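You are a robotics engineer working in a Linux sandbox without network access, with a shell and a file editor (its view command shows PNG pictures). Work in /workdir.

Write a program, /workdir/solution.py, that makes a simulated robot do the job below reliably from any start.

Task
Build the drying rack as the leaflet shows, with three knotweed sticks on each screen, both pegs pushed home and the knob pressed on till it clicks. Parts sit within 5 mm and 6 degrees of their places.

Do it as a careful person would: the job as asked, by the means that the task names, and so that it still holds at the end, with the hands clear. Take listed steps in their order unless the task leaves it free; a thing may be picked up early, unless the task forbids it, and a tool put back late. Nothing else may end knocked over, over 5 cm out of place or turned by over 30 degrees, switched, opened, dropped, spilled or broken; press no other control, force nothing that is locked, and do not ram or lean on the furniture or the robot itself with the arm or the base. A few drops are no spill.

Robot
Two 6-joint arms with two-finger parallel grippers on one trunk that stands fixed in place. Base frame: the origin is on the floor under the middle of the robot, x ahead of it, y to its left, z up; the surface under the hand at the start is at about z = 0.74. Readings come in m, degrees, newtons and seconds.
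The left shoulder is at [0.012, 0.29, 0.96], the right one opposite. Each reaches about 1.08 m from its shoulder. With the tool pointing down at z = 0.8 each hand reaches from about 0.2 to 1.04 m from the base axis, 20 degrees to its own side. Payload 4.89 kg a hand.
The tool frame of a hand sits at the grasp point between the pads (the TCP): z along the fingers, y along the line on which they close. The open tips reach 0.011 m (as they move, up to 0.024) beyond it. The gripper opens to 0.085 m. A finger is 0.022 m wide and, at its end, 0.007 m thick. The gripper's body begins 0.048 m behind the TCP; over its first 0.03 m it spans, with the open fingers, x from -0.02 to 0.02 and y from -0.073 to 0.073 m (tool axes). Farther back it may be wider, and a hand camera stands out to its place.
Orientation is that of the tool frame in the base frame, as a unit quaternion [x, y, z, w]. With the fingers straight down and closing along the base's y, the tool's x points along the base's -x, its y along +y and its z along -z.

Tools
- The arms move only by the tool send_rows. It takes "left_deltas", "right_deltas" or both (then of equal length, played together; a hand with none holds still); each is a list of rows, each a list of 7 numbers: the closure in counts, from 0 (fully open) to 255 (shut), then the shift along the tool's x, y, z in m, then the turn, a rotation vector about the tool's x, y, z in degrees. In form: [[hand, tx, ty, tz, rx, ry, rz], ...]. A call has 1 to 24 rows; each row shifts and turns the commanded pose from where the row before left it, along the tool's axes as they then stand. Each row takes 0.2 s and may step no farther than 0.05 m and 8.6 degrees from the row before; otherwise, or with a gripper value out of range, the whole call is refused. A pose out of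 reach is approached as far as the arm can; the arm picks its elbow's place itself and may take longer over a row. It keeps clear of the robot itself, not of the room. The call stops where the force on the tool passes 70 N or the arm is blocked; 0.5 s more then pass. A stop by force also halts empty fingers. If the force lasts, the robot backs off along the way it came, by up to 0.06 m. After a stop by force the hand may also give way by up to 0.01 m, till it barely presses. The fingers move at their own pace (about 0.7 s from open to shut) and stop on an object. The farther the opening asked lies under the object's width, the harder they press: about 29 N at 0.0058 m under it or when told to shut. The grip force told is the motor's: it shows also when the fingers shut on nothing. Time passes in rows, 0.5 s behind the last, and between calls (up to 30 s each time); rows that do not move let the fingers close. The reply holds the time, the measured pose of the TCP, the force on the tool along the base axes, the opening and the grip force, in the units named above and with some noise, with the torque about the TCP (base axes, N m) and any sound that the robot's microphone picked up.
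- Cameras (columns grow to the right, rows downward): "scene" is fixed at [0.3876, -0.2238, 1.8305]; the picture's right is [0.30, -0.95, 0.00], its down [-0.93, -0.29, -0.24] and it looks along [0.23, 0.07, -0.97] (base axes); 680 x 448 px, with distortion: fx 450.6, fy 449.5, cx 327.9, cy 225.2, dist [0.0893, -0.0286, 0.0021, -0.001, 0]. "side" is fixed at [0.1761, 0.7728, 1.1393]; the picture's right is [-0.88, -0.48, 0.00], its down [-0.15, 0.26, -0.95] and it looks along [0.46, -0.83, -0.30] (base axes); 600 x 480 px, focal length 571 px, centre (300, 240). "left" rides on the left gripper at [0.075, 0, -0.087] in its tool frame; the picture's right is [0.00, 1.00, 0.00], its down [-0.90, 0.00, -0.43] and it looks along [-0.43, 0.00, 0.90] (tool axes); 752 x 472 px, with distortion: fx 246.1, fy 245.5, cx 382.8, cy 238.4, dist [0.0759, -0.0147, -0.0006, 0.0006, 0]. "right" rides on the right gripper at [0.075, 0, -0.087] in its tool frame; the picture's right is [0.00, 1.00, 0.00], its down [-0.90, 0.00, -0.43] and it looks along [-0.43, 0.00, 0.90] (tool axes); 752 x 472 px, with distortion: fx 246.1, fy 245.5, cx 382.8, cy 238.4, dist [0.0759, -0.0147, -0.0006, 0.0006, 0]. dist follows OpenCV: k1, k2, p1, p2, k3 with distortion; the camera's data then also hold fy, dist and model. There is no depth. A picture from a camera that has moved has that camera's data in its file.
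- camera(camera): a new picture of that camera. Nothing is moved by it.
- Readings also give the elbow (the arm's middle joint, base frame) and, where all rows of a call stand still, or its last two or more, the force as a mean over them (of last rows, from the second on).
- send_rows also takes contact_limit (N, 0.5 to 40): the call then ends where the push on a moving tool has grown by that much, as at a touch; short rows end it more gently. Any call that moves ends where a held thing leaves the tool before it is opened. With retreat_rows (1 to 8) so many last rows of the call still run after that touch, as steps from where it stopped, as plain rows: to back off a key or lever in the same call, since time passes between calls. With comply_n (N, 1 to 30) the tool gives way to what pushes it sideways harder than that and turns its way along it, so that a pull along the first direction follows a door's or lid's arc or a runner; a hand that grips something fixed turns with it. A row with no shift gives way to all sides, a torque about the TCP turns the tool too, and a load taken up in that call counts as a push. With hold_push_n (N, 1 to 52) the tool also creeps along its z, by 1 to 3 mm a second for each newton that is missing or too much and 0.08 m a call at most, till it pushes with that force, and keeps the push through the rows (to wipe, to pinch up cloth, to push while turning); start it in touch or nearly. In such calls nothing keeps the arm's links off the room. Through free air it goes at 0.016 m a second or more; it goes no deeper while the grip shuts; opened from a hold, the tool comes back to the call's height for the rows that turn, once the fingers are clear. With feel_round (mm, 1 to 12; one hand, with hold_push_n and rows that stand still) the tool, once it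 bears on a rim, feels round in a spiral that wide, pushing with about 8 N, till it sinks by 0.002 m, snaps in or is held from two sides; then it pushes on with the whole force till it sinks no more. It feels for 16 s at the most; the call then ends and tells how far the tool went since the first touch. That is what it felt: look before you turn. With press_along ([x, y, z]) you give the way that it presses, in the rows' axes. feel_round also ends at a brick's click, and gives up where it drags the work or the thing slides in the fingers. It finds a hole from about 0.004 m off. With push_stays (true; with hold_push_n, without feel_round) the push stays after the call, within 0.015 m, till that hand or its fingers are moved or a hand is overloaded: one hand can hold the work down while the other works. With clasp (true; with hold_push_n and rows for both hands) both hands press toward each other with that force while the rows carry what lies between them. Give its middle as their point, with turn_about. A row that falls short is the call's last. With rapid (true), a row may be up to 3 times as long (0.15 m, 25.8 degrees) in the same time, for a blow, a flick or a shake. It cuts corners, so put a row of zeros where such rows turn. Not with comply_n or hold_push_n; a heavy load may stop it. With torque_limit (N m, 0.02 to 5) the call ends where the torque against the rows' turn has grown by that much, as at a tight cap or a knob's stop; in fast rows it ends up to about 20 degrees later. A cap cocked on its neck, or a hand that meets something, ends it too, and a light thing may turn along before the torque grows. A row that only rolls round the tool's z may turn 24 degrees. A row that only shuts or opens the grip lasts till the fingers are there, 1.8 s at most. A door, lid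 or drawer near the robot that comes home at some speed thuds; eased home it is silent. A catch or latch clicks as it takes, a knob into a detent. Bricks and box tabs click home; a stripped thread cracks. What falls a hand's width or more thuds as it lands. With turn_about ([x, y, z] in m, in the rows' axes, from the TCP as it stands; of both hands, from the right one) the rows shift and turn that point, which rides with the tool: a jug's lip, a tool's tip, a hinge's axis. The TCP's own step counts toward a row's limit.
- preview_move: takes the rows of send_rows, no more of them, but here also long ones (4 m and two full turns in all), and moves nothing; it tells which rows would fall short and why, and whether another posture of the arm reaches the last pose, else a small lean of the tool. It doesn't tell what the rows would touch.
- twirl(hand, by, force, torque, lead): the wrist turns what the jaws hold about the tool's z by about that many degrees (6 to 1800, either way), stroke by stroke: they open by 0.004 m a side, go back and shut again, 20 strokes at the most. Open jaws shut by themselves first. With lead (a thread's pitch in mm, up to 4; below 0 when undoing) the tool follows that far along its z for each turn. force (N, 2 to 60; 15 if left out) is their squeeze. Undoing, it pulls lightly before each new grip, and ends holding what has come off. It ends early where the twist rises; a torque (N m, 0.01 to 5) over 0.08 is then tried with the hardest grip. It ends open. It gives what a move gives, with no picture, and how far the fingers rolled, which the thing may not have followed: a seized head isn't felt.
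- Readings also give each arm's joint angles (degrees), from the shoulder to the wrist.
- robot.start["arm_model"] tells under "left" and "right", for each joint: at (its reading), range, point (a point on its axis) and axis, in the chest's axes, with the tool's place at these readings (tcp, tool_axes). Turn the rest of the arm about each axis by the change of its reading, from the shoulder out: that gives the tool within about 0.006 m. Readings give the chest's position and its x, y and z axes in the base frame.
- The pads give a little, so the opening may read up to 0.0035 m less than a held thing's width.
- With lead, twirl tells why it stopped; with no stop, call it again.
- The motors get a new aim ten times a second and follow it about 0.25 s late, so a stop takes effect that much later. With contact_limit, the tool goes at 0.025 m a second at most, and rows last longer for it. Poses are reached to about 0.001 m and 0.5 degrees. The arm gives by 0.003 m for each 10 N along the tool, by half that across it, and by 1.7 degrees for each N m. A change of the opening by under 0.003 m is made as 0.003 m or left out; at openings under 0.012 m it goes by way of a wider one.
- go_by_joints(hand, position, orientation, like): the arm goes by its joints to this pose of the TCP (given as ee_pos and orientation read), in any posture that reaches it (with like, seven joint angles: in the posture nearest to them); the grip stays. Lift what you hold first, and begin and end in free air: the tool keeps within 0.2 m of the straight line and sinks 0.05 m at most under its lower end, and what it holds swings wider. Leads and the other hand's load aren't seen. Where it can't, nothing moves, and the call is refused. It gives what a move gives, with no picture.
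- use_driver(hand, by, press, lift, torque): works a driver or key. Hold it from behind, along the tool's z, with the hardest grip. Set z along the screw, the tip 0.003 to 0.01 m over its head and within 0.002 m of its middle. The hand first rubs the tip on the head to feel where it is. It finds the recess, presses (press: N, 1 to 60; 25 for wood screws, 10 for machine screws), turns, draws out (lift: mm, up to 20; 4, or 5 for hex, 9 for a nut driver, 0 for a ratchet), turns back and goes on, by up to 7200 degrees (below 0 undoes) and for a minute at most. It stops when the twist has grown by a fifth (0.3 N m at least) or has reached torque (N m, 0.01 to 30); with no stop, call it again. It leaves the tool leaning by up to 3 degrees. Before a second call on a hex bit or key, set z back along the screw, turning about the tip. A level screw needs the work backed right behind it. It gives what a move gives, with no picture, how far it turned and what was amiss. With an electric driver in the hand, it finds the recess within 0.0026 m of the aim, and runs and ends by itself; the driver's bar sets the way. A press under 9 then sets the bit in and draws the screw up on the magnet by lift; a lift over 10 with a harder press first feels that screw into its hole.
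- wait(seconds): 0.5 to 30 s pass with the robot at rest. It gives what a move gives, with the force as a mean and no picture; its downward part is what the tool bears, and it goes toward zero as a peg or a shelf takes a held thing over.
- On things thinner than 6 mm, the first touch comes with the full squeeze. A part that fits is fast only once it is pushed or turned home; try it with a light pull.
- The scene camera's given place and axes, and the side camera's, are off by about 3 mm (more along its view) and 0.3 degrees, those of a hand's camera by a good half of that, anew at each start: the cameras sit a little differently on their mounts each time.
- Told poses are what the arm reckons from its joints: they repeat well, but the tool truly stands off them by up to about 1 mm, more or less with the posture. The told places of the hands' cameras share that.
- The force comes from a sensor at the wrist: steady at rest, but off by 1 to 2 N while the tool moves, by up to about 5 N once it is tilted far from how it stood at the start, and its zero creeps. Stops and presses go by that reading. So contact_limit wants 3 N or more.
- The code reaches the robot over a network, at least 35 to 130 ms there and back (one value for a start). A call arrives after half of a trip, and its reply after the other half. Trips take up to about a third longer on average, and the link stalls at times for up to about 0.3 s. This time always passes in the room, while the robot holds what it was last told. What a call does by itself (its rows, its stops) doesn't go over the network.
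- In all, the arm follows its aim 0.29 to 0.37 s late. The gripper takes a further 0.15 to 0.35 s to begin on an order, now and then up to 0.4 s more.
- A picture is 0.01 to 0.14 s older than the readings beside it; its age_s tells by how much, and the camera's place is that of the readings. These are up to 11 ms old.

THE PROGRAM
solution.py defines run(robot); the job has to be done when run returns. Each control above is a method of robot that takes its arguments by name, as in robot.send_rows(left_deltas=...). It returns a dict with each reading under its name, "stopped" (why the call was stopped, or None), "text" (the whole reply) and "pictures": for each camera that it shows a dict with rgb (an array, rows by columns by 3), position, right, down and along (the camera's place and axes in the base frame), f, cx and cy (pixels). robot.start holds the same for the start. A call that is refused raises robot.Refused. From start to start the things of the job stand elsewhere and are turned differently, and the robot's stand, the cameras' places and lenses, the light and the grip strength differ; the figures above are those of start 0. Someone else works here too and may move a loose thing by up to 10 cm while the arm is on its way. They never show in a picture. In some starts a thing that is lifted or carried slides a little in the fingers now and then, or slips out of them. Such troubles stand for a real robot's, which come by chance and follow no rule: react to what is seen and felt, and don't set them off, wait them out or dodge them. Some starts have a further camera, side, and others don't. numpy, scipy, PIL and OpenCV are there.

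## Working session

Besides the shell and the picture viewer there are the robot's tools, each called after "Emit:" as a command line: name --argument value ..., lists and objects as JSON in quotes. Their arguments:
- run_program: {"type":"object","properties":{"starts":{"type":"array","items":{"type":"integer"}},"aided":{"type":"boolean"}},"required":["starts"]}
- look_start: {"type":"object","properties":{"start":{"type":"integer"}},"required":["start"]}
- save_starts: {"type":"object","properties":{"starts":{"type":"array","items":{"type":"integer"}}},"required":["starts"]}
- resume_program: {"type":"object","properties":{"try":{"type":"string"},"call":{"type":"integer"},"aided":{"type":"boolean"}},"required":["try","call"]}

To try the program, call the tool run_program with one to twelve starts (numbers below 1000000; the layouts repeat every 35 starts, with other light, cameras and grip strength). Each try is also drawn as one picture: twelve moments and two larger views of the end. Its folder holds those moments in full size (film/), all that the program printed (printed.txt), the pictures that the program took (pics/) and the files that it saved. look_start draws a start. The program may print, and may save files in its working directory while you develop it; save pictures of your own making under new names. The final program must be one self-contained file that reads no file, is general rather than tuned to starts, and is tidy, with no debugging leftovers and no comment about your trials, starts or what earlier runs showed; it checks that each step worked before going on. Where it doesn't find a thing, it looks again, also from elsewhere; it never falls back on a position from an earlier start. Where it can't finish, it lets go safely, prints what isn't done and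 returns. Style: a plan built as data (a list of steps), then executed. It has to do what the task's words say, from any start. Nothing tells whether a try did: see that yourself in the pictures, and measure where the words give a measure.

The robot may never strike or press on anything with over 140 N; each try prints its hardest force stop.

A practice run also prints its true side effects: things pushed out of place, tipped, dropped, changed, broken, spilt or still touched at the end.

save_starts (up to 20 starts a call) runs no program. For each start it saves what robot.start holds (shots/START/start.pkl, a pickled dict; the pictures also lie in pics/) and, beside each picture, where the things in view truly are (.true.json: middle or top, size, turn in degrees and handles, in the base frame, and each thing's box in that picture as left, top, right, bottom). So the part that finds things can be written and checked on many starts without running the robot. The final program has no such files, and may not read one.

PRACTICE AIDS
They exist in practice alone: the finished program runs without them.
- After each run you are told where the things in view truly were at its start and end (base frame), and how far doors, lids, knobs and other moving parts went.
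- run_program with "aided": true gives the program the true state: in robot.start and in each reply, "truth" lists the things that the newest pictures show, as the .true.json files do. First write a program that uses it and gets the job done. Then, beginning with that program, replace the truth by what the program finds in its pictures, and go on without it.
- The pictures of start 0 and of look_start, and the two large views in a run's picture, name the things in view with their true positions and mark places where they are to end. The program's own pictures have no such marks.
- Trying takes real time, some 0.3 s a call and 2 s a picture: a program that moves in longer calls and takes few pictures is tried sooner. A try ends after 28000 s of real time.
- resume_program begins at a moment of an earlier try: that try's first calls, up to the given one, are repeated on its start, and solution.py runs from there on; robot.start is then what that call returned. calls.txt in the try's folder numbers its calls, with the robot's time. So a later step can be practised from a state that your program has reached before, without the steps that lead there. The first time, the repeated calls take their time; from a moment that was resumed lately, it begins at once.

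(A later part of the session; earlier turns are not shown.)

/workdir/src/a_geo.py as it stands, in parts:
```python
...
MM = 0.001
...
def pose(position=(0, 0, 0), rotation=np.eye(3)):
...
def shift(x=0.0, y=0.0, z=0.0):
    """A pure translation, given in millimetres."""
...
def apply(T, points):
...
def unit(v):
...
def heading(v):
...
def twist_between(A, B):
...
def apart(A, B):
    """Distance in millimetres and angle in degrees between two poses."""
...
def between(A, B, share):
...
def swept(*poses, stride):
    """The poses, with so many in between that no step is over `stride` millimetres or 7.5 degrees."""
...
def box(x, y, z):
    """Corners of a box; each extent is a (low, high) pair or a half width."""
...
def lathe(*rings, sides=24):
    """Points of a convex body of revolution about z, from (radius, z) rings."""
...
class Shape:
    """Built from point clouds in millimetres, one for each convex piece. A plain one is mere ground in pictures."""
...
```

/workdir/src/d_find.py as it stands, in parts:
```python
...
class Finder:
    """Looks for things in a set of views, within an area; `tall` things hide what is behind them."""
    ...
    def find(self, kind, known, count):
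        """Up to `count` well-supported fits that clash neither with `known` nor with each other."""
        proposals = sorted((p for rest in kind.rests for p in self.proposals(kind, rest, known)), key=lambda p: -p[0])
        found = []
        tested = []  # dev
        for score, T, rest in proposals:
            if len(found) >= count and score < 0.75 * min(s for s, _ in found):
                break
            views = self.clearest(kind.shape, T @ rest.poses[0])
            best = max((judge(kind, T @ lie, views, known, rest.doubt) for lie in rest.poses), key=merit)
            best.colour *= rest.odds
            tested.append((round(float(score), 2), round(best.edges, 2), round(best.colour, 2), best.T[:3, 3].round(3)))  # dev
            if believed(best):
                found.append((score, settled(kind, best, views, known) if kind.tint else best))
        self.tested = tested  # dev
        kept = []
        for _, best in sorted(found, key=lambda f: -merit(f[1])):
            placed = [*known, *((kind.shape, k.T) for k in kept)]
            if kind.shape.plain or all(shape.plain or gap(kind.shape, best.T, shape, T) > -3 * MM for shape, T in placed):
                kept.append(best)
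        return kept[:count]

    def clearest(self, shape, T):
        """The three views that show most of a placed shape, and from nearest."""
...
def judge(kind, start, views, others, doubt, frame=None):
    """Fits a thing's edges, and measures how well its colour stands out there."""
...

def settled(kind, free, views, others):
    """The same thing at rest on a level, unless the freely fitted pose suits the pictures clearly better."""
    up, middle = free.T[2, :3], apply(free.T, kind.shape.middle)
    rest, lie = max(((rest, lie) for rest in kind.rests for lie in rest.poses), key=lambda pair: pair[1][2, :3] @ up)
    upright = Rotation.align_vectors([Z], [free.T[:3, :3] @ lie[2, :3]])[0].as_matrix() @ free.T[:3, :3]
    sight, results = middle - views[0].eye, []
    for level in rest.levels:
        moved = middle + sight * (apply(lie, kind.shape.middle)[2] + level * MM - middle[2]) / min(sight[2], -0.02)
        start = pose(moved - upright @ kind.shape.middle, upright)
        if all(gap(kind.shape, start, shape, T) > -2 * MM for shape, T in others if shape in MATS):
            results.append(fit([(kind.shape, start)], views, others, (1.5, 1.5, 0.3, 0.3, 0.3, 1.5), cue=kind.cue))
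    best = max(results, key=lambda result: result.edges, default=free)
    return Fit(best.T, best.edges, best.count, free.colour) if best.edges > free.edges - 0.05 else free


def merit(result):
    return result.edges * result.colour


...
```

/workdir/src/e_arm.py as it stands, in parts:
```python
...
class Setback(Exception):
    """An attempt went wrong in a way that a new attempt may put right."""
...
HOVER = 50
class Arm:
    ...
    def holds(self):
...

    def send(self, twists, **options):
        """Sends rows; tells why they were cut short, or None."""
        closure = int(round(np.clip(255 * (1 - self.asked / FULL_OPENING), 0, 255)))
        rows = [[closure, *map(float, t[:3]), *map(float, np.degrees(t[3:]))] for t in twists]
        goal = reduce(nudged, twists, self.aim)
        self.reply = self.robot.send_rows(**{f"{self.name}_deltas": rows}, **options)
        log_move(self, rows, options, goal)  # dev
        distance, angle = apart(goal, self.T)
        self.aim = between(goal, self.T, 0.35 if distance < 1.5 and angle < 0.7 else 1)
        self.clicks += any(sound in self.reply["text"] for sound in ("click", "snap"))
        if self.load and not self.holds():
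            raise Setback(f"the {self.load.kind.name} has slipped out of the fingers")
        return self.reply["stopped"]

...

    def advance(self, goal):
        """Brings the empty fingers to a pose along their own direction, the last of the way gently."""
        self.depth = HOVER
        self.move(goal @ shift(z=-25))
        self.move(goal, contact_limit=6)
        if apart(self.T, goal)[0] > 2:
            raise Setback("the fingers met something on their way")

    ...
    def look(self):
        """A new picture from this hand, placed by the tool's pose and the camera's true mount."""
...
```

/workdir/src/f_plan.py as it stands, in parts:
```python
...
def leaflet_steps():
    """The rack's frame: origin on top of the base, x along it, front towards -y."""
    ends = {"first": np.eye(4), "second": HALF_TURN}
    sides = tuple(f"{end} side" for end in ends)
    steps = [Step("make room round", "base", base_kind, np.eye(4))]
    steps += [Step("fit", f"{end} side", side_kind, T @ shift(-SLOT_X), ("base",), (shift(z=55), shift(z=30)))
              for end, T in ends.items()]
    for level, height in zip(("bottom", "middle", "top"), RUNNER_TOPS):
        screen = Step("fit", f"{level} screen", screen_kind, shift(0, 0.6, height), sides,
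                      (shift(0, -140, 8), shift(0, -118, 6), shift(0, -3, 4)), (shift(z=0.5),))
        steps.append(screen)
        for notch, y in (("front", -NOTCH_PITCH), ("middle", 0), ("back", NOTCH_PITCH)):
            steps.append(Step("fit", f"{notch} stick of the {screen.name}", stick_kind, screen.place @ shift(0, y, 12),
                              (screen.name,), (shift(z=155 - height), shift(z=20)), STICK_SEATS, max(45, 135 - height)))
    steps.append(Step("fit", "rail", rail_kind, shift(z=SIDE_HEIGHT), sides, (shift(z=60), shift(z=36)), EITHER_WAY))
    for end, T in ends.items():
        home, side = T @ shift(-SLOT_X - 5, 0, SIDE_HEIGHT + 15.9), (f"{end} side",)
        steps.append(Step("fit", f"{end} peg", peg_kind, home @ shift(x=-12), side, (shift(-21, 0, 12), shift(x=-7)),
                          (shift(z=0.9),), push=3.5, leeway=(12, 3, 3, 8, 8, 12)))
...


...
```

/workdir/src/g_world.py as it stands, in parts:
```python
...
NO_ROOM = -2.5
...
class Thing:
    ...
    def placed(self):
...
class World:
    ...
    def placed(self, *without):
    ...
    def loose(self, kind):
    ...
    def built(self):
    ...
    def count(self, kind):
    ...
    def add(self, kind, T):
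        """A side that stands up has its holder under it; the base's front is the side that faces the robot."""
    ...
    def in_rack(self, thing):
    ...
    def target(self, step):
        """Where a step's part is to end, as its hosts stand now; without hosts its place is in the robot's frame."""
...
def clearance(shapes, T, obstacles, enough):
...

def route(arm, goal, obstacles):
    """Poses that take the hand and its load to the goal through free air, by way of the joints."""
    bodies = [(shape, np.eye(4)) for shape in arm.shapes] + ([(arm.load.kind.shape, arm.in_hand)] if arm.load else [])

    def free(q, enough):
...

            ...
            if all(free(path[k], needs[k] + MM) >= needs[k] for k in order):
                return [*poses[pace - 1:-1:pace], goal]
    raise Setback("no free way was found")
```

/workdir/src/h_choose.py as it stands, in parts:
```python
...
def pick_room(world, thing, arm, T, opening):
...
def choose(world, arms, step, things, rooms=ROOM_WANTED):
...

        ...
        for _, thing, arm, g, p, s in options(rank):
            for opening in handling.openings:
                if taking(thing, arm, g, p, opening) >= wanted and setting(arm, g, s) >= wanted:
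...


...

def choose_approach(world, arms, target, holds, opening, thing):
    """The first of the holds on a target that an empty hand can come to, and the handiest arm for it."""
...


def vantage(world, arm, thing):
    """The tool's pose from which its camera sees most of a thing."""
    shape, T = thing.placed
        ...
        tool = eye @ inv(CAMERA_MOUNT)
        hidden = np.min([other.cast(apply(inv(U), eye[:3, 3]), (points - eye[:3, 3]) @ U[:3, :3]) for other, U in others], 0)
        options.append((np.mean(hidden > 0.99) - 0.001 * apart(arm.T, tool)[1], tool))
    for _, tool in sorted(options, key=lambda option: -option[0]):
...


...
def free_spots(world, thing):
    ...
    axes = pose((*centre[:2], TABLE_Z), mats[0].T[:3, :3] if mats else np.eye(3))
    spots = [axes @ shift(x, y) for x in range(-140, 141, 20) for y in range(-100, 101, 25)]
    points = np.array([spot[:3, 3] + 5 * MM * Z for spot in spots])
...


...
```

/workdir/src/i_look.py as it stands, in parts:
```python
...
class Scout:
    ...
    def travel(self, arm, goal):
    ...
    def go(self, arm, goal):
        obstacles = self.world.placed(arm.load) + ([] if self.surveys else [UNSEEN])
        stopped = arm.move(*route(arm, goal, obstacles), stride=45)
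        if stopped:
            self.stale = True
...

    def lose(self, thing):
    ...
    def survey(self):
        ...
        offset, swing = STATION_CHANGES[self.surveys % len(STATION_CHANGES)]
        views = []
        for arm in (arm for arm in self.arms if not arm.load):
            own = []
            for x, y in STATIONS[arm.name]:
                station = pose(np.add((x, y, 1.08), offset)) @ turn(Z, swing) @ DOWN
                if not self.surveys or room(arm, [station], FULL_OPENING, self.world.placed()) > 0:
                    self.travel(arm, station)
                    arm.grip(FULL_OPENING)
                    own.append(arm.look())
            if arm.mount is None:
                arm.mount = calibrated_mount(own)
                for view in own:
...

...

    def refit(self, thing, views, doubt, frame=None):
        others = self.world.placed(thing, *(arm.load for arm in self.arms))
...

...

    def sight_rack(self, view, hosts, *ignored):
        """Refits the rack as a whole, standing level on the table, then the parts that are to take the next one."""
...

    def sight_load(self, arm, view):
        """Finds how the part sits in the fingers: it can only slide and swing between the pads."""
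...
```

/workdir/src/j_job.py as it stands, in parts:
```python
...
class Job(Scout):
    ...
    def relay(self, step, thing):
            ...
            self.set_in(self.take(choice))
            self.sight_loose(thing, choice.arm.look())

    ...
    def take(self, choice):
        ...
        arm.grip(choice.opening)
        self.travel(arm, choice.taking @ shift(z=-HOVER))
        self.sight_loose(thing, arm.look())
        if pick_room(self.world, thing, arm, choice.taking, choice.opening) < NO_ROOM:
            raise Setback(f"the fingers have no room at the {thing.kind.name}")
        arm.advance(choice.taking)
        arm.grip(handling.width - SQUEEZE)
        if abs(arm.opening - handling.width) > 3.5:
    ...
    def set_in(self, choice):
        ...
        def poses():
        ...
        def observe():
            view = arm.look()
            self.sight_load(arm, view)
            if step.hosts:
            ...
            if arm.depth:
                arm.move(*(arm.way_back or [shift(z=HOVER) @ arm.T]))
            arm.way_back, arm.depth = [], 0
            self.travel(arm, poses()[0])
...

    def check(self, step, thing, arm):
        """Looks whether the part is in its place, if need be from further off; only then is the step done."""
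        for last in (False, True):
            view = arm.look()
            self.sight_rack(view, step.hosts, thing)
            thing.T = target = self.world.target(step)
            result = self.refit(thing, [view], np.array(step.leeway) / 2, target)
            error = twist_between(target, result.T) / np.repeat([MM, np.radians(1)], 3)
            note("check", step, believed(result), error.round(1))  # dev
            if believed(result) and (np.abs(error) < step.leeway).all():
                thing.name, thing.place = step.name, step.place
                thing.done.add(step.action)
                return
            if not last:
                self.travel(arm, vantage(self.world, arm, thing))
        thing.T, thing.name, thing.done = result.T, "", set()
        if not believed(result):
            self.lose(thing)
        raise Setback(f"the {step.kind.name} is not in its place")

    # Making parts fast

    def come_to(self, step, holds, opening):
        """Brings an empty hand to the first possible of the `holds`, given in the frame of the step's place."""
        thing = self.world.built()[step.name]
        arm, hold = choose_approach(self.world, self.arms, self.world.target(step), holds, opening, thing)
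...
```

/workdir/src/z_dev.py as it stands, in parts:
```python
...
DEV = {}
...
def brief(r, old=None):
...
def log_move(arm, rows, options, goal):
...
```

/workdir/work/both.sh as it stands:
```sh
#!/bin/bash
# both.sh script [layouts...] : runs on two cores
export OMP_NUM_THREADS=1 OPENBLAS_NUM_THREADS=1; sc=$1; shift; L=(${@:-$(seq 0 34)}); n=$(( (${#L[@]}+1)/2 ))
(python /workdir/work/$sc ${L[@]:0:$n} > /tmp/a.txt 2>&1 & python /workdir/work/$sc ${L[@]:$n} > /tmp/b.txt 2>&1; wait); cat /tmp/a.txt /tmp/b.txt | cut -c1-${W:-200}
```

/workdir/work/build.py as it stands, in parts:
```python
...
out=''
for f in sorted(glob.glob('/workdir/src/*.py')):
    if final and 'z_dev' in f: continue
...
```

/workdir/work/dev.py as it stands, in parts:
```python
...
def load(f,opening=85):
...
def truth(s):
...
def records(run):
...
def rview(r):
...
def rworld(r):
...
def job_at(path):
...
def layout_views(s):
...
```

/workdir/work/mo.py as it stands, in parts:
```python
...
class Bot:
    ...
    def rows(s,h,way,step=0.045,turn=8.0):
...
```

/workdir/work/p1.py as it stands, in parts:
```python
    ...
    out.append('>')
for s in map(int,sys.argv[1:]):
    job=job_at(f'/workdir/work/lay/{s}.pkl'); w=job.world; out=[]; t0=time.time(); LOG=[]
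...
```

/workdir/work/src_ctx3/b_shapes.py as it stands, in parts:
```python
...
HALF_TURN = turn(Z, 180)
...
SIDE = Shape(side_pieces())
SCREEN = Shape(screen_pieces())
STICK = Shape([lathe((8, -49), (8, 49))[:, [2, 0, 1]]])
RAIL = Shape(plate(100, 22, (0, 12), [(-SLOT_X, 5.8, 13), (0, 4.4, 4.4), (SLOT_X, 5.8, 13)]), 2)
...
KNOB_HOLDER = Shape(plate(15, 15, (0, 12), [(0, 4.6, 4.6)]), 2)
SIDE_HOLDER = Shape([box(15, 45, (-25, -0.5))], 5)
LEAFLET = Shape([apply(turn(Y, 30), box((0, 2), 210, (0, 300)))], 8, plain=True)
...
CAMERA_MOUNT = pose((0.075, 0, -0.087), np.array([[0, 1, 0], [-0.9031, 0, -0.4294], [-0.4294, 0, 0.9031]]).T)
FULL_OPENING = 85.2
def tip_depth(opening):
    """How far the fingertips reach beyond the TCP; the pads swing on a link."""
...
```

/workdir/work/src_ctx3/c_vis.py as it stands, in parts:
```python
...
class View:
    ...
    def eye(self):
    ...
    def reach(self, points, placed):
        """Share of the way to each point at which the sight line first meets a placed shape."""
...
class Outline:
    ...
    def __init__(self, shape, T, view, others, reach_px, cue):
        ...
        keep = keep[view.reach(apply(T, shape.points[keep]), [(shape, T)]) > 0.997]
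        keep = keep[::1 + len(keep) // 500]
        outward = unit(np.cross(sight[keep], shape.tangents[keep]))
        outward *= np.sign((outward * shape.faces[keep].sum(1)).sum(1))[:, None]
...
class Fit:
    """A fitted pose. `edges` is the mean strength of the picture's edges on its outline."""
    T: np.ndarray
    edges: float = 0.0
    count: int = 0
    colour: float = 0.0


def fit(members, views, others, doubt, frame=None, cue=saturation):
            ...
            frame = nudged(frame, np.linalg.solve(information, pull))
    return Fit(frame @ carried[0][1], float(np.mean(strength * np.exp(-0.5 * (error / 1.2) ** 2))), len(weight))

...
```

View /workdir/work/m.png

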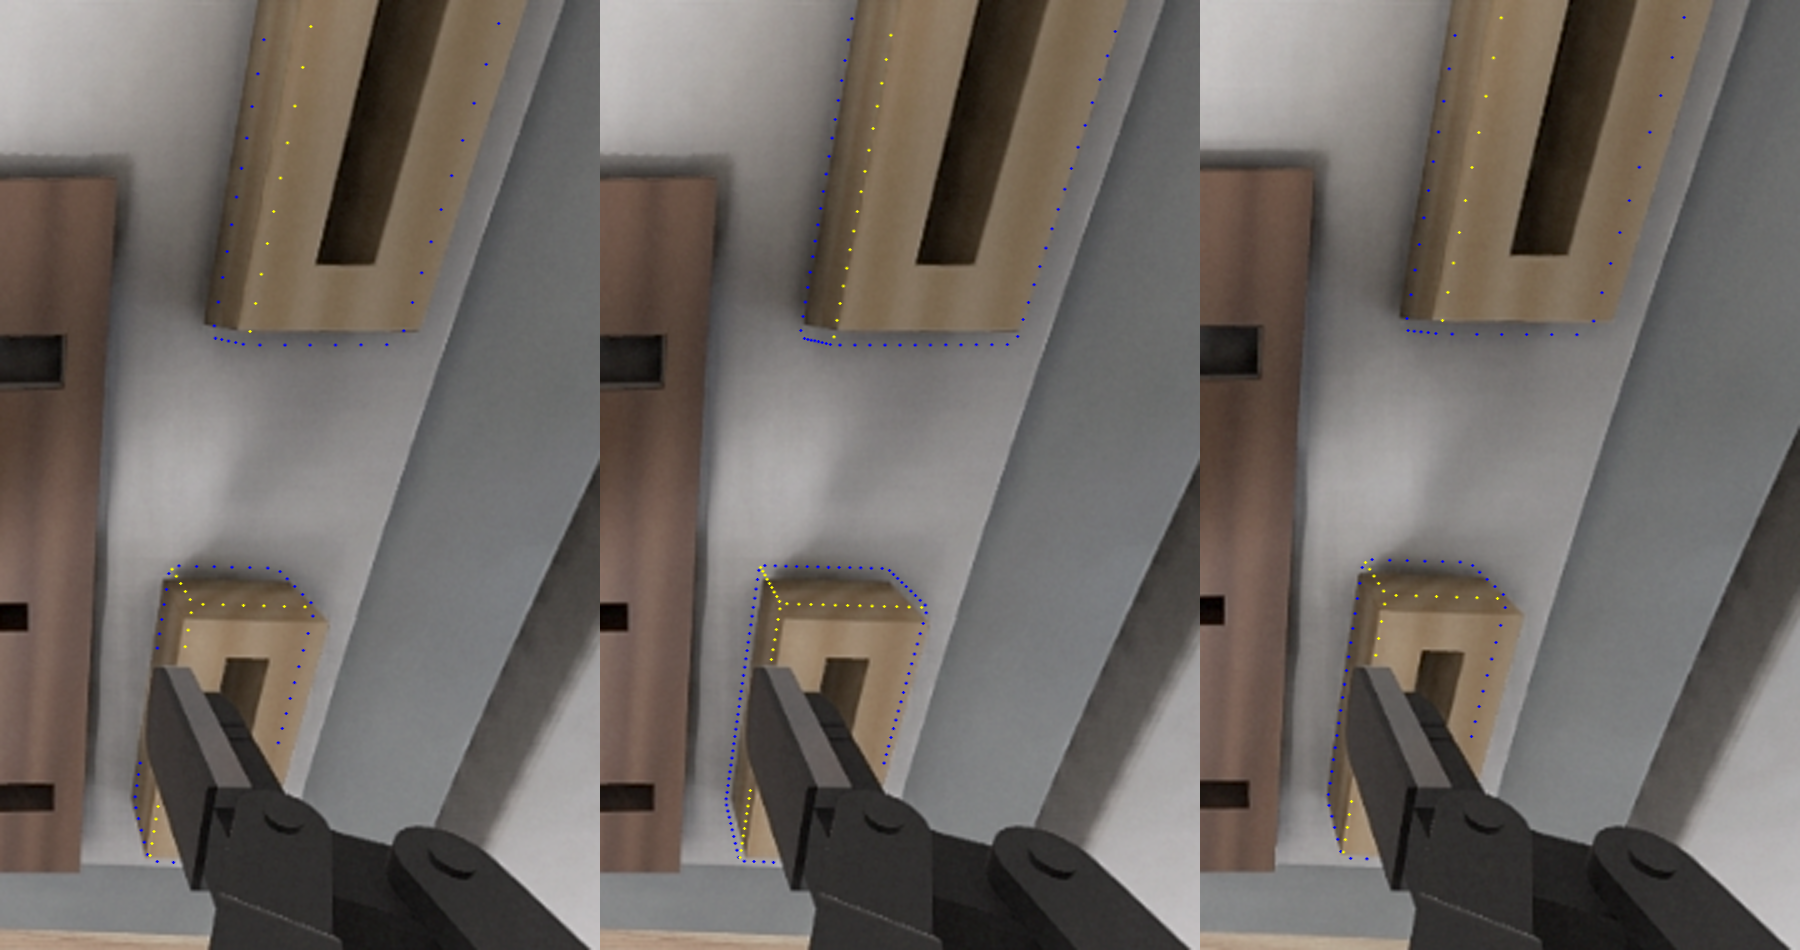

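```bash
cd /workdir; cat > work/q1.py <<'E'
exec(open('/workdir/work/dev.py').read())
os.chdir('/tmp')
def note(*a): pass
def run_views(run):
    A=records(run); last=A[max(A)]; V=[]
    for c,r in A.items():
        if r['surveys']==0: r['arms']=last['arms']; V.append(rview(r))
    return V,rworld(next(r for r in A.values() if r['surveys']))
for s in sys.argv[1:]:
    if '_' in s: V,w=run_views(s); n=int(s.split('start')[1])%35
    else: n=int(s); V=layout_views(n); w=job_at(f'/workdir/work/lay/{s}.pkl').world
    F=Finder(V); o=[]
    for t in w.loose(side_kind):
        tr=min((x for x in truth(n) if x['name']=='rack side'),key=lambda x:np.linalg.norm(np.array(x['centre'][:2])-t.T[:2,3]))
        T=t.T if np.cos(np.radians(heading(t.T[:,0])-tr['yaw']))>0 else t.T@HALF_TURN
        r=[judge(side_kind,U,F.clearest(SIDE,T),[],(2,2,1,.5,.5,2)) for U in (T,T@HALF_TURN)]
        o.append(f"{'ok ' if T is t.T else 'BAD'} e{r[0].edges:.2f}/{r[1].edges:.2f} c{r[0].colour:.2f}/{r[1].colour:.2f} n{r[0].count}/{r[1].count} ev{r[0].count*(r[0].edges-.2):.0f}/{r[1].count*(r[1].edges-.2):.0f}")
    print(s,*o,sep=' | ')
E
python - <<'E'
import json; d=json.load(open('/workdir/shots/14/pics/000_scene.true.json')); print([t for t in d['things'] if t['name']=='rack side'][0])
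E
```

```text
{'name': 'rack side', 'centre': [0.625, -0.41, 0.848], 'size': [0.018, 0.11, 0.197], 'yaw': -86.0, 'tilt': 0, 'foot_top_z': [0.75, 0.947], 'box': [482, 226, 504, 245]}
```

```bash
cd /workdir; work/both.sh q1.py $(seq 0 34) 024_start107 024_start119 024_start125 024_start133
```

```text
0 | ok  e0.49/0.40 c0.75/0.73 n1031/952 ev301/192 | ok  e0.51/0.29 c0.75/0.74 n737/1259 ev230/114
1 | ok  e0.54/0.33 c0.79/0.79 n532/721 ev179/90 | BAD e0.47/0.51 c0.81/0.81 n1025/592 ev274/181
2 | ok  e0.51/0.51 c0.83/0.81 n1202/917 ev370/283
3 | ok  e0.46/0.25 c0.73/0.74 n580/784 ev151/43 | ok  e0.43/0.41 c0.79/0.76 n1182/982 ev269/203
4 | ok  e0.51/0.36 c0.74/0.72 n762/668 ev236/108 | ok  e0.49/0.38 c0.75/0.71 n584/755 ev169/136
5 | ok  e0.49/0.28 c0.75/0.76 n541/928 ev158/74 | ok  e0.46/0.43 c0.79/0.76 n1075/959 ev283/221
6 | ok  e0.49/0.30 c0.71/0.71 n813/1098 ev237/109 | ok  e0.48/0.42 c0.67/0.64 n820/866 ev226/187
7 | ok  e0.59/0.35 c0.79/0.79 n535/717 ev206/106 | BAD e0.53/0.55 c0.80/0.80 n982/583 ev329/207
8 | ok  e0.57/0.34 c0.76/0.74 n846/711 ev315/103 | ok  e0.57/0.42 c0.72/0.69 n529/675 ev193/151
9 | ok  e0.58/0.37 c0.77/0.75 n767/689 ev291/118 | ok  e0.54/0.40 c0.75/0.72 n555/720 ev188/146
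10 | ok  e0.52/0.46 c0.80/0.78 n789/841 ev256/219 | ok  e0.56/0.29 c0.66/0.69 n450/678 ev163/61
11 | ok  e0.55/0.34 c0.78/0.78 n524/644 ev184/91 | BAD e0.46/0.53 c0.78/0.77 n857/466 ev227/153
12 | ok  e0.54/0.41 c0.86/0.85 n804/738 ev270/158 | ok  e0.48/0.41 c0.81/0.80 n1176/807 ev331/169
13 | ok  e0.55/0.47 c0.79/0.77 n773/719 ev274/195 | ok  e0.43/0.42 c0.81/0.82 n1025/851 ev235/187
14 | ok  e0.54/0.42 c0.87/0.86 n800/714 ev270/160 | ok  e0.47/0.43 c0.88/0.87 n1252/747 ev336/175
15 | ok  e0.59/0.41 c0.77/0.75 n413/501 ev162/105 | ok  e0.53/0.45 c0.81/0.73 n680/785 ev223/194
16 | ok  e0.53/0.38 c0.84/0.83 n829/782 ev272/144 | ok  e0.46/0.39 c0.77/0.75 n899/821 ev237/157
17 | ok  e0.42/0.33 c0.74/0.73 n743/851 ev162/113 | ok  e0.44/0.38 c0.71/0.67 n739/809 ev176/147
18 | ok  e0.48/0.36 c0.73/0.69 n930/783 ev256/125 | ok  e0.49/0.42 c0.68/0.65 n991/812 ev284/180
19 | ok  e0.60/0.38 c0.72/0.73 n724/646 ev289/118 | ok  e0.56/0.43 c0.74/0.58 n840/617 ev302/144
20 | ok  e0.51/0.41 c0.75/0.72 n942/780 ev290/163 | ok  e0.49/0.35 c0.74/0.67 n868/718 ev247/105
21 | ok  e0.45/0.34 c0.78/0.73 n911/751 ev227/108 | ok  e0.45/0.40 c0.71/0.67 n986/842 ev247/168
22 | ok  e0.52/0.39 c0.73/0.67 n702/684 ev228/127 | ok  e0.45/0.35 c0.77/0.76 n1061/931 ev269/140
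23 | ok  e0.54/0.40 c0.76/0.75 n1063/926 ev366/189 | ok  e0.56/0.42 c0.69/0.65 n754/712 ev274/158
24 | ok  e0.51/0.39 c0.72/0.64 n907/768 ev282/148 | ok  e0.49/0.44 c0.70/0.66 n993/825 ev292/198
25 | ok  e0.53/0.41 c0.73/0.71 n848/741 ev279/152 | ok  e0.48/0.39 c0.75/0.73 n1067/931 ev298/177
26 | ok  e0.59/0.30 c0.77/0.70 n270/463 ev106/46 | ok  e0.31/0.23 c0.68/0.65 n851/583 ev93/16
27 | ok  e0.53/0.40 c0.72/0.68 n821/759 ev267/153 | ok  e0.48/0.38 c0.75/0.73 n1033/913 ev288/167
28 | ok  e0.45/0.34 c0.80/0.79 n944/839 ev232/117 | ok  e0.48/0.39 c0.70/0.69 n610/618 ev168/118
29 | ok  e0.52/0.39 c0.71/0.66 n705/721 ev225/137 | ok  e0.44/0.35 c0.76/0.74 n1045/931 ev253/139
30 | ok  e0.52/0.38 c0.84/0.84 n783/666 ev253/118 | ok  e0.47/0.37 c0.88/0.88 n1013/996 ev272/168
31 | ok  e0.59/0.29 c0.73/0.72 n357/705 ev141/66 | ok  e0.52/0.46 c0.75/0.70 n708/733 ev228/188
32 | ok  e0.55/0.44 c0.71/0.69 n620/640 ev220/155 | ok  e0.45/0.36 c0.69/0.69 n798/926 ev197/144
33 | ok  e0.49/0.37 c0.69/0.65 n565/648 ev164/110 | ok  e0.42/0.37 c0.72/0.72 n768/934 ev167/155
34 | ok  e0.53/0.40 c0.71/0.71 n619/632 ev202/129 | ok  e0.47/0.35 c0.72/0.69 n984/867 ev262/127
024_start107 | ok  e0.44/0.35 c0.79/0.77 n1067/928 ev253/136 | ok  e0.45/0.35 c0.69/0.68 n735/698 ev183/104
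024_start119 | ok  e0.53/0.43 c0.88/0.88 n796/711 ev262/161 | BAD e0.44/0.45 c0.89/0.89 n1248/738 ev296/187
024_start125 | ok  e0.51/0.35 c0.75/0.66 n876/722 ev271/110 | ok  e0.50/0.43 c0.74/0.71 n988/804 ev298/186
024_start133 | ok  e0.51/0.38 c0.82/0.80 n954/849 ev298/149 | ok  e0.56/0.45 c0.71/0.70 n606/609 ev221/151
```

```bash
cd /workdir; cat > work/ed.py <<'E'
def sub(f,a,b,n=1):
    f='/workdir/src/'+f if '/' not in f else f
    s=open(f).read(); assert s.count(a)>=1,(f,a); open(f,'w').write(s.replace(a,b) if n==0 else s.replace(a,b,n))
def cut(f,a,b,new):
    f='/workdir/src/'+f if '/' not in f else f
    s=open(f).read(); i=s.index(a); j=s.index(b,i) if b else len(s); open(f,'w').write(s[:i]+new+s[j:])
E
python - <<'E'
exec(open('/workdir/work/ed.py').read())
sub('b_shapes.py','Shape([box(15, 45, (-25, -0.5))], 5)','Shape([box(18, 43, (-25, -0.5))], 5)')
sub('b_shapes.py','STICK = Shape([lathe((8, -49), (8, 49))[:, [2, 0, 1]]])','STICK = Shape([lathe((radius, -end), (radius, end))[:, [2, 0, 1]] for radius, end in ((7.9, 49), (3.8, 49.3))])')
sub('c_vis.py','''        keep = keep[::1 + len(keep) // 500]
''','''        self.thinning = 1 + len(keep) // 500
        keep = keep[::self.thinning]
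''')
sub('c_vis.py','''    """A fitted pose. `edges` is the mean strength of the picture's edges on its outline."""
    T: np.ndarray
    edges: float = 0.0
    count: int = 0
    colour: float = 0.0
''','''    """A fitted pose. `edges` is the mean strength of the picture's edges at the `count` points of its outline."""
    T: np.ndarray
    edges: float = 0.0
    count: int = 0
    colour: float = 0.0

    @property
    def merit(self):
        return self.edges * self.colour

    @property
    def believed(self):
        return self.edges > 0.27 and self.merit > 0.17

    @property
    def evidence(self):
        """Unlike the merit, this grows with each further edge that the pose explains."""
        return self.count * (self.edges - 0.2) * max(self.colour, 0.01)
''')
sub('c_vis.py','''    return Fit(frame @ carried[0][1], float(np.mean(strength * np.exp(-0.5 * (error / 1.2) ** 2))), len(weight))''',
'''    shares = np.hstack([np.full(len(o.local), o.thinning) for o, _ in seen])
    edges = np.average(strength * np.exp(-0.5 * (error / 1.2) ** 2), weights=shares)
    return Fit(frame @ carried[0][1], float(edges), int(shares.sum()))''')
cut('d_find.py','\n\ndef merit(result):',None,'')
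sub('d_find.py','''            best = max((judge(kind, T @ lie, views, known, rest.doubt) for lie in rest.poses), key=merit)''',
'''            best = likeliest(judge(kind, T @ lie, views, known, rest.doubt) for lie in rest.poses)''')
sub('d_find.py','if believed(best):','if best.believed:')
sub('d_find.py','-merit(f[1])','-f[1].merit')
sub('d_find.py','''def settled(kind''','''def likeliest(fits):
    """The fit with most evidence; one that comes later must be clearly better."""
    return reduce(lambda best, other: other if other.evidence > best.evidence + 0.06 * abs(best.evidence) else best, fits)


def settled(kind''')
import re
for f in ('i_look.py','j_job.py'):
    s=open('/workdir/src/'+f).read(); s=re.sub(r'believed\((\w+)\)',r'\1.believed',s); open('/workdir/src/'+f,'w').write(s)
# looking
cut('i_look.py','    def refit(self','    def sight_rack','''    def refit(self, thing, views, doubt, frame=None, start=None):
        others = self.world.placed(thing, *(arm.load for arm in self.arms))
        result = judge(thing.kind, thing.T if start is None else start, views, others, doubt, frame)
        note("refit", thing.name or thing.kind.name, brief(result, thing.T))  # dev
        return result

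    def sight_loose(self, thing, views):
        """Refits a part that is about to be taken; it may have been moved, or be the other way round."""
        middle = pose(apply(thing.T, thing.kind.shape.middle))
        result = likeliest([self.refit(thing, views, (2.5, 2.5, 2, 1.5, 1.5, 3)),
                            self.refit(thing, views, (8, 8, 2, 3, 3, 8)),
                            self.refit(thing, views, (5, 5, 2, 1.5, 1.5, 3), start=middle @ HALF_TURN @ inv(middle) @ thing.T)])
        if not result.believed:
            self.lose(thing)
            raise Setback(f"the {thing.kind.name} is not where it was")
        if apart(result.T, thing.T)[1] > 90 and thing.kind in (stick_kind, rail_kind):
            result.T = result.T @ HALF_TURN
        thing.T = settled(thing.kind, result, views, self.world.placed(thing)).T
        note("settled", brief(Fit(thing.T), result.T))  # dev

''')
cut('i_look.py','    def sight_load(self',None,'''    def sight_load(self, arm, view, doubt):
        """Finds how the part sits in the fingers: it can only slide and swing between the pads."""
        thing = arm.load
        thing.T = arm.T @ arm.in_hand
        pads = arm.T @ shift(z=tip_depth(arm.opening) - 8)
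        result = likeliest(self.refit(thing, [view], (loose, 0.3, loose, 0.3, loose, 0.3), pads) for loose in (doubt, 2.5, 7))
        if result.believed:
            note("load", (twist_between(arm.T @ arm.in_hand, result.T) / np.repeat([MM, np.radians(1)], 3)).round(1), round(result.edges, 2))  # dev
            thing.T, arm.in_hand = result.T, inv(arm.T) @ result.T
        view.blockers.append(thing.placed)
''')
sub('i_look.py','''        stopped = arm.move(*route(arm, goal, obstacles), stride=45)
''','''        path = next(filter(arm.can_follow, itertools.islice(routes(arm, goal, obstacles), 12)), None)
        if path is None:
            raise Setback("no free way was found")
        stopped = arm.move(*path, stride=45)
''')
# routes
sub('g_world.py','''def route(arm, goal, obstacles):
    """Poses that take''','''def routes(arm, goal, obstacles):
    """Lists of poses that take''')
sub('g_world.py','''                return [*poses[pace - 1:-1:pace], goal]
    raise Setback("no free way was found")
''','''                yield [*poses[pace - 1:-1:pace], goal]
''')
# arm
cut('e_arm.py','    def send(self','    def advance','''    def rows(self, twists):
        closure = int(round(np.clip(255 * (1 - self.asked / FULL_OPENING), 0, 255)))
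        return {f"{self.name}_deltas": [[closure, *map(float, t[:3]), *map(float, np.degrees(t[3:]))] for t in twists]}

    def can_follow(self, poses):
        """Asks the robot, which also knows its own body, whether the poses are within reach."""
        stops = [self.aim, *poses[::-1 - len(poses) // 24][::-1]]
        reply = self.robot.preview_move(**self.rows(map(twist_between, stops, stops[1:])))
        note("  preview", reply["text"][:300]) if "short" in reply["text"] or not DEV.setdefault("pv", 0) else None; DEV["pv"] = 1  # dev
        return "short by" not in reply["text"]

    def send(self, twists, **options):
        """Sends rows; tells why they were cut short, or None."""
        goal = reduce(nudged, twists, self.aim)
        self.reply = self.robot.send_rows(**self.rows(twists), **options)
        log_move(self, twists, options, goal)  # dev
        distance, angle = apart(goal, self.T)
        self.aim = between(goal, self.T, 0.35 if distance < 1.5 and angle < 0.7 else 1)
        self.clicks += any(sound in self.reply["text"] for sound in ("click", "snap"))
        if self.load and not self.holds():
            raise Setback(f"the {self.load.kind.name} has slipped out of the fingers")
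        return self.reply["stopped"] or ("out of reach" if "out of reach" in self.reply["text"] else None)

    def move(self, *poses, stride=40, **options):
        """Straight moves through the poses."""
        stops = swept(self.aim, *poses, stride=stride)[1:]
        for first in range(0, len(stops), 24):
            chunk = [self.aim, *stops[first:first + 24]]
            stopped = self.send(list(map(twist_between, chunk, chunk[1:])), **options)
            if stopped:
                return stopped
        return None

''')
# plan
sub('f_plan.py','''STICK_SEATS, max(45, 135 - height)))''','''STICK_SEATS, max(45, 135 - height),
                              leeway=(3.5, 3, 2.5, 4, 2.5, 4)))''')
# choose
sub('h_choose.py','for opening in handling.openings:','for opening in handling.openings[-1:] if thing.tried[arm, g, p] else handling.openings:')
sub('h_choose.py','''def choose_approach(''','''def way_off(world, step, arm):
    """Poses that bring a part into the open from where it was taken: straight up, or back along its way in."""
    axes, obstacles = world.target(step)[:3, :3], world.placed(arm.load)
    ways = [[shift(z=HOVER) @ arm.T]]
    if world.in_rack(arm.load):
        ways.insert(0, [pose(axes @ offset[:3, 3]) @ arm.T for offset in step.way_in[::-1]])
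    return max(ways, key=lambda poses: min(clearance([arm.load.kind.shape], T @ arm.in_hand, obstacles, -2 * MM)
                                           for T in swept(arm.T, *poses, stride=8)))


def choose_approach(''')
sub('h_choose.py','''    spots = [axes @ shift(x, y) for x in range(-140, 141, 20) for y in range(-100, 101, 25)]''','''    depth = 145 - 0.8 * thing.kind.shape.radius / MM
    spots = [axes @ shift(x, y) for x in np.linspace(-depth, depth, 13) for y in range(-100, 101, 25)]''')
# job
sub('j_job.py','self.sight_loose(thing, choice.arm.look())','self.sight_loose(thing, [choice.arm.look()])')
sub('j_job.py','''        self.travel(arm, choice.taking @ shift(z=-HOVER))
        self.sight_loose(thing, arm.look())
''','''        views = []
        for _ in range(2):
            expected = choice.taking
            self.travel(arm, expected @ shift(z=-HOVER))
            views.append(arm.look())
            self.sight_loose(thing, views)
            if pick_room(self.world, thing, arm, choice.taking, choice.opening) < NO_ROOM:
                raise Setback(f"the fingers have no room at the {thing.kind.name}")
            if max(apart(expected, choice.taking)) < 5:
                break
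''')
sub('j_job.py','''                break
        if pick_room(self.world, thing, arm, choice.taking, choice.opening) < NO_ROOM:
            raise Setback(f"the fingers have no room at the {thing.kind.name}")
''','''                break
''')
sub('j_job.py','self.sight_load(arm, view)','self.sight_load(arm, view, 0.5)')
sub('j_job.py','''                arm.move(*(arm.way_back or [shift(z=HOVER) @ arm.T]))
''','''                arm.move(*(arm.way_back or way_off(world, step, arm)))
                self.sight_load(arm, arm.look(), 1.2)
''')
cut('j_job.py','    def check(self','    # Making parts fast','''    def check(self, step, thing, arm):
        """Looks whether the part is in its place, if need be from a second side; only then is the step done."""
        base, views = self.world.built()["base"], []
        for last in (False, True):
            before, view = base.T, arm.look()
            self.sight_rack(view, step.hosts, thing)
            for earlier in views:
                earlier.T = base.T @ inv(before) @ earlier.T
            views.append(view)
            thing.T = target = self.world.target(step)
            result = likeliest(self.refit(thing, views, share * np.array(step.leeway), target) for share in (0.4, 1.2))
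            error = twist_between(target, result.T) / np.repeat([MM, np.radians(1)], 3)
            note("check", step, result.believed, error.round(1))  # dev
            if result.believed and (np.abs(error) < step.leeway).all():
                thing.name, thing.place = step.name, step.place
                thing.done.add(step.action)
                return
            if not last:
                self.travel(arm, vantage(self.world, arm, thing))
        thing.T, thing.name, thing.done = result.T, "", set()
        if not result.believed:
            self.lose(thing)
        raise Setback(f"the {step.kind.name} is not in its place")

''')
sub('h_choose.py','''np.mean(hidden > 0.99) - 0.001 * apart(arm.T, tool)[1], tool))''','''np.mean(hidden > 0.99) + 0.3 * aside - 0.001 * apart(arm.T, tool)[1], tool))''')
sub('h_choose.py','''        hidden = np.min(''','''        aside = np.linalg.norm(np.cross(eye[:3, 2], unit(middle - (arm.T @ CAMERA_MOUNT)[:3, 3])))
        hidden = np.min(''')
sub('h_choose.py','''sees most of a thing."""''','''sees most of a thing, and from another side than now."""''')
sub('work/p1.py','for s in map(int','def route(*a):\n    if next(routes(*a),None) is None: raise Setback("x")\nfor s in map(int')
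E
python work/build.py; ls runs/024_start133/state_2*; grep -n "^ *2[12][0-9] " runs/024_start133/calls.txt | head -20 | cut -c1-100
```

```text
built 1930 lines dev
runs/024_start133/state_202.pkl
runs/024_start133/state_217.pkl
runs/024_start133/state_230.pkl
runs/024_start133/state_243.pkl
runs/024_start133/state_270.pkl
runs/024_start133/state_286.pkl
210:210 394.1 s camera
211:211 395.7 s send_rows
212:212 395.8 s camera
213:213 397.2 s send_rows
214:214 399.2 s send_rows
215:215 400.5 s send_rows
216:216 401.6 s send_rows
217:217 401.7 s camera
218:218 404.0 s send_rows
219:219 409.6 s send_rows
220:220 411.1 s send_rows
221:221 417.0 s send_rows
222:222 422.5 s send_rows
223:223 426.2 s send_rows
224:224 426.3 s camera
225:225 428.3 s send_rows
226:226 429.9 s send_rows
227:227 431.2 s send_rows
228:228 432.3 s send_rows
229:229 435.8 s send_rows
```

```bash
cd /workdir; ls; wc -l src/*; ls runs | tail -8
```

```text
pics
runs
shots
solution.py
src
start0
work
  180 src/a_geo.py
   93 src/b_shapes.py
  266 src/c_vis.py
  218 src/d_find.py
  162 src/e_arm.py
  137 src/f_plan.py
  154 src/g_world.py
  178 src/h_choose.py
  142 src/i_look.py
  276 src/j_job.py
  124 src/z_dev.py
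 1930 total
020_start34
021_start0
022_start0
023_start0
024_start107
024_start119
024_start125
024_start133
```

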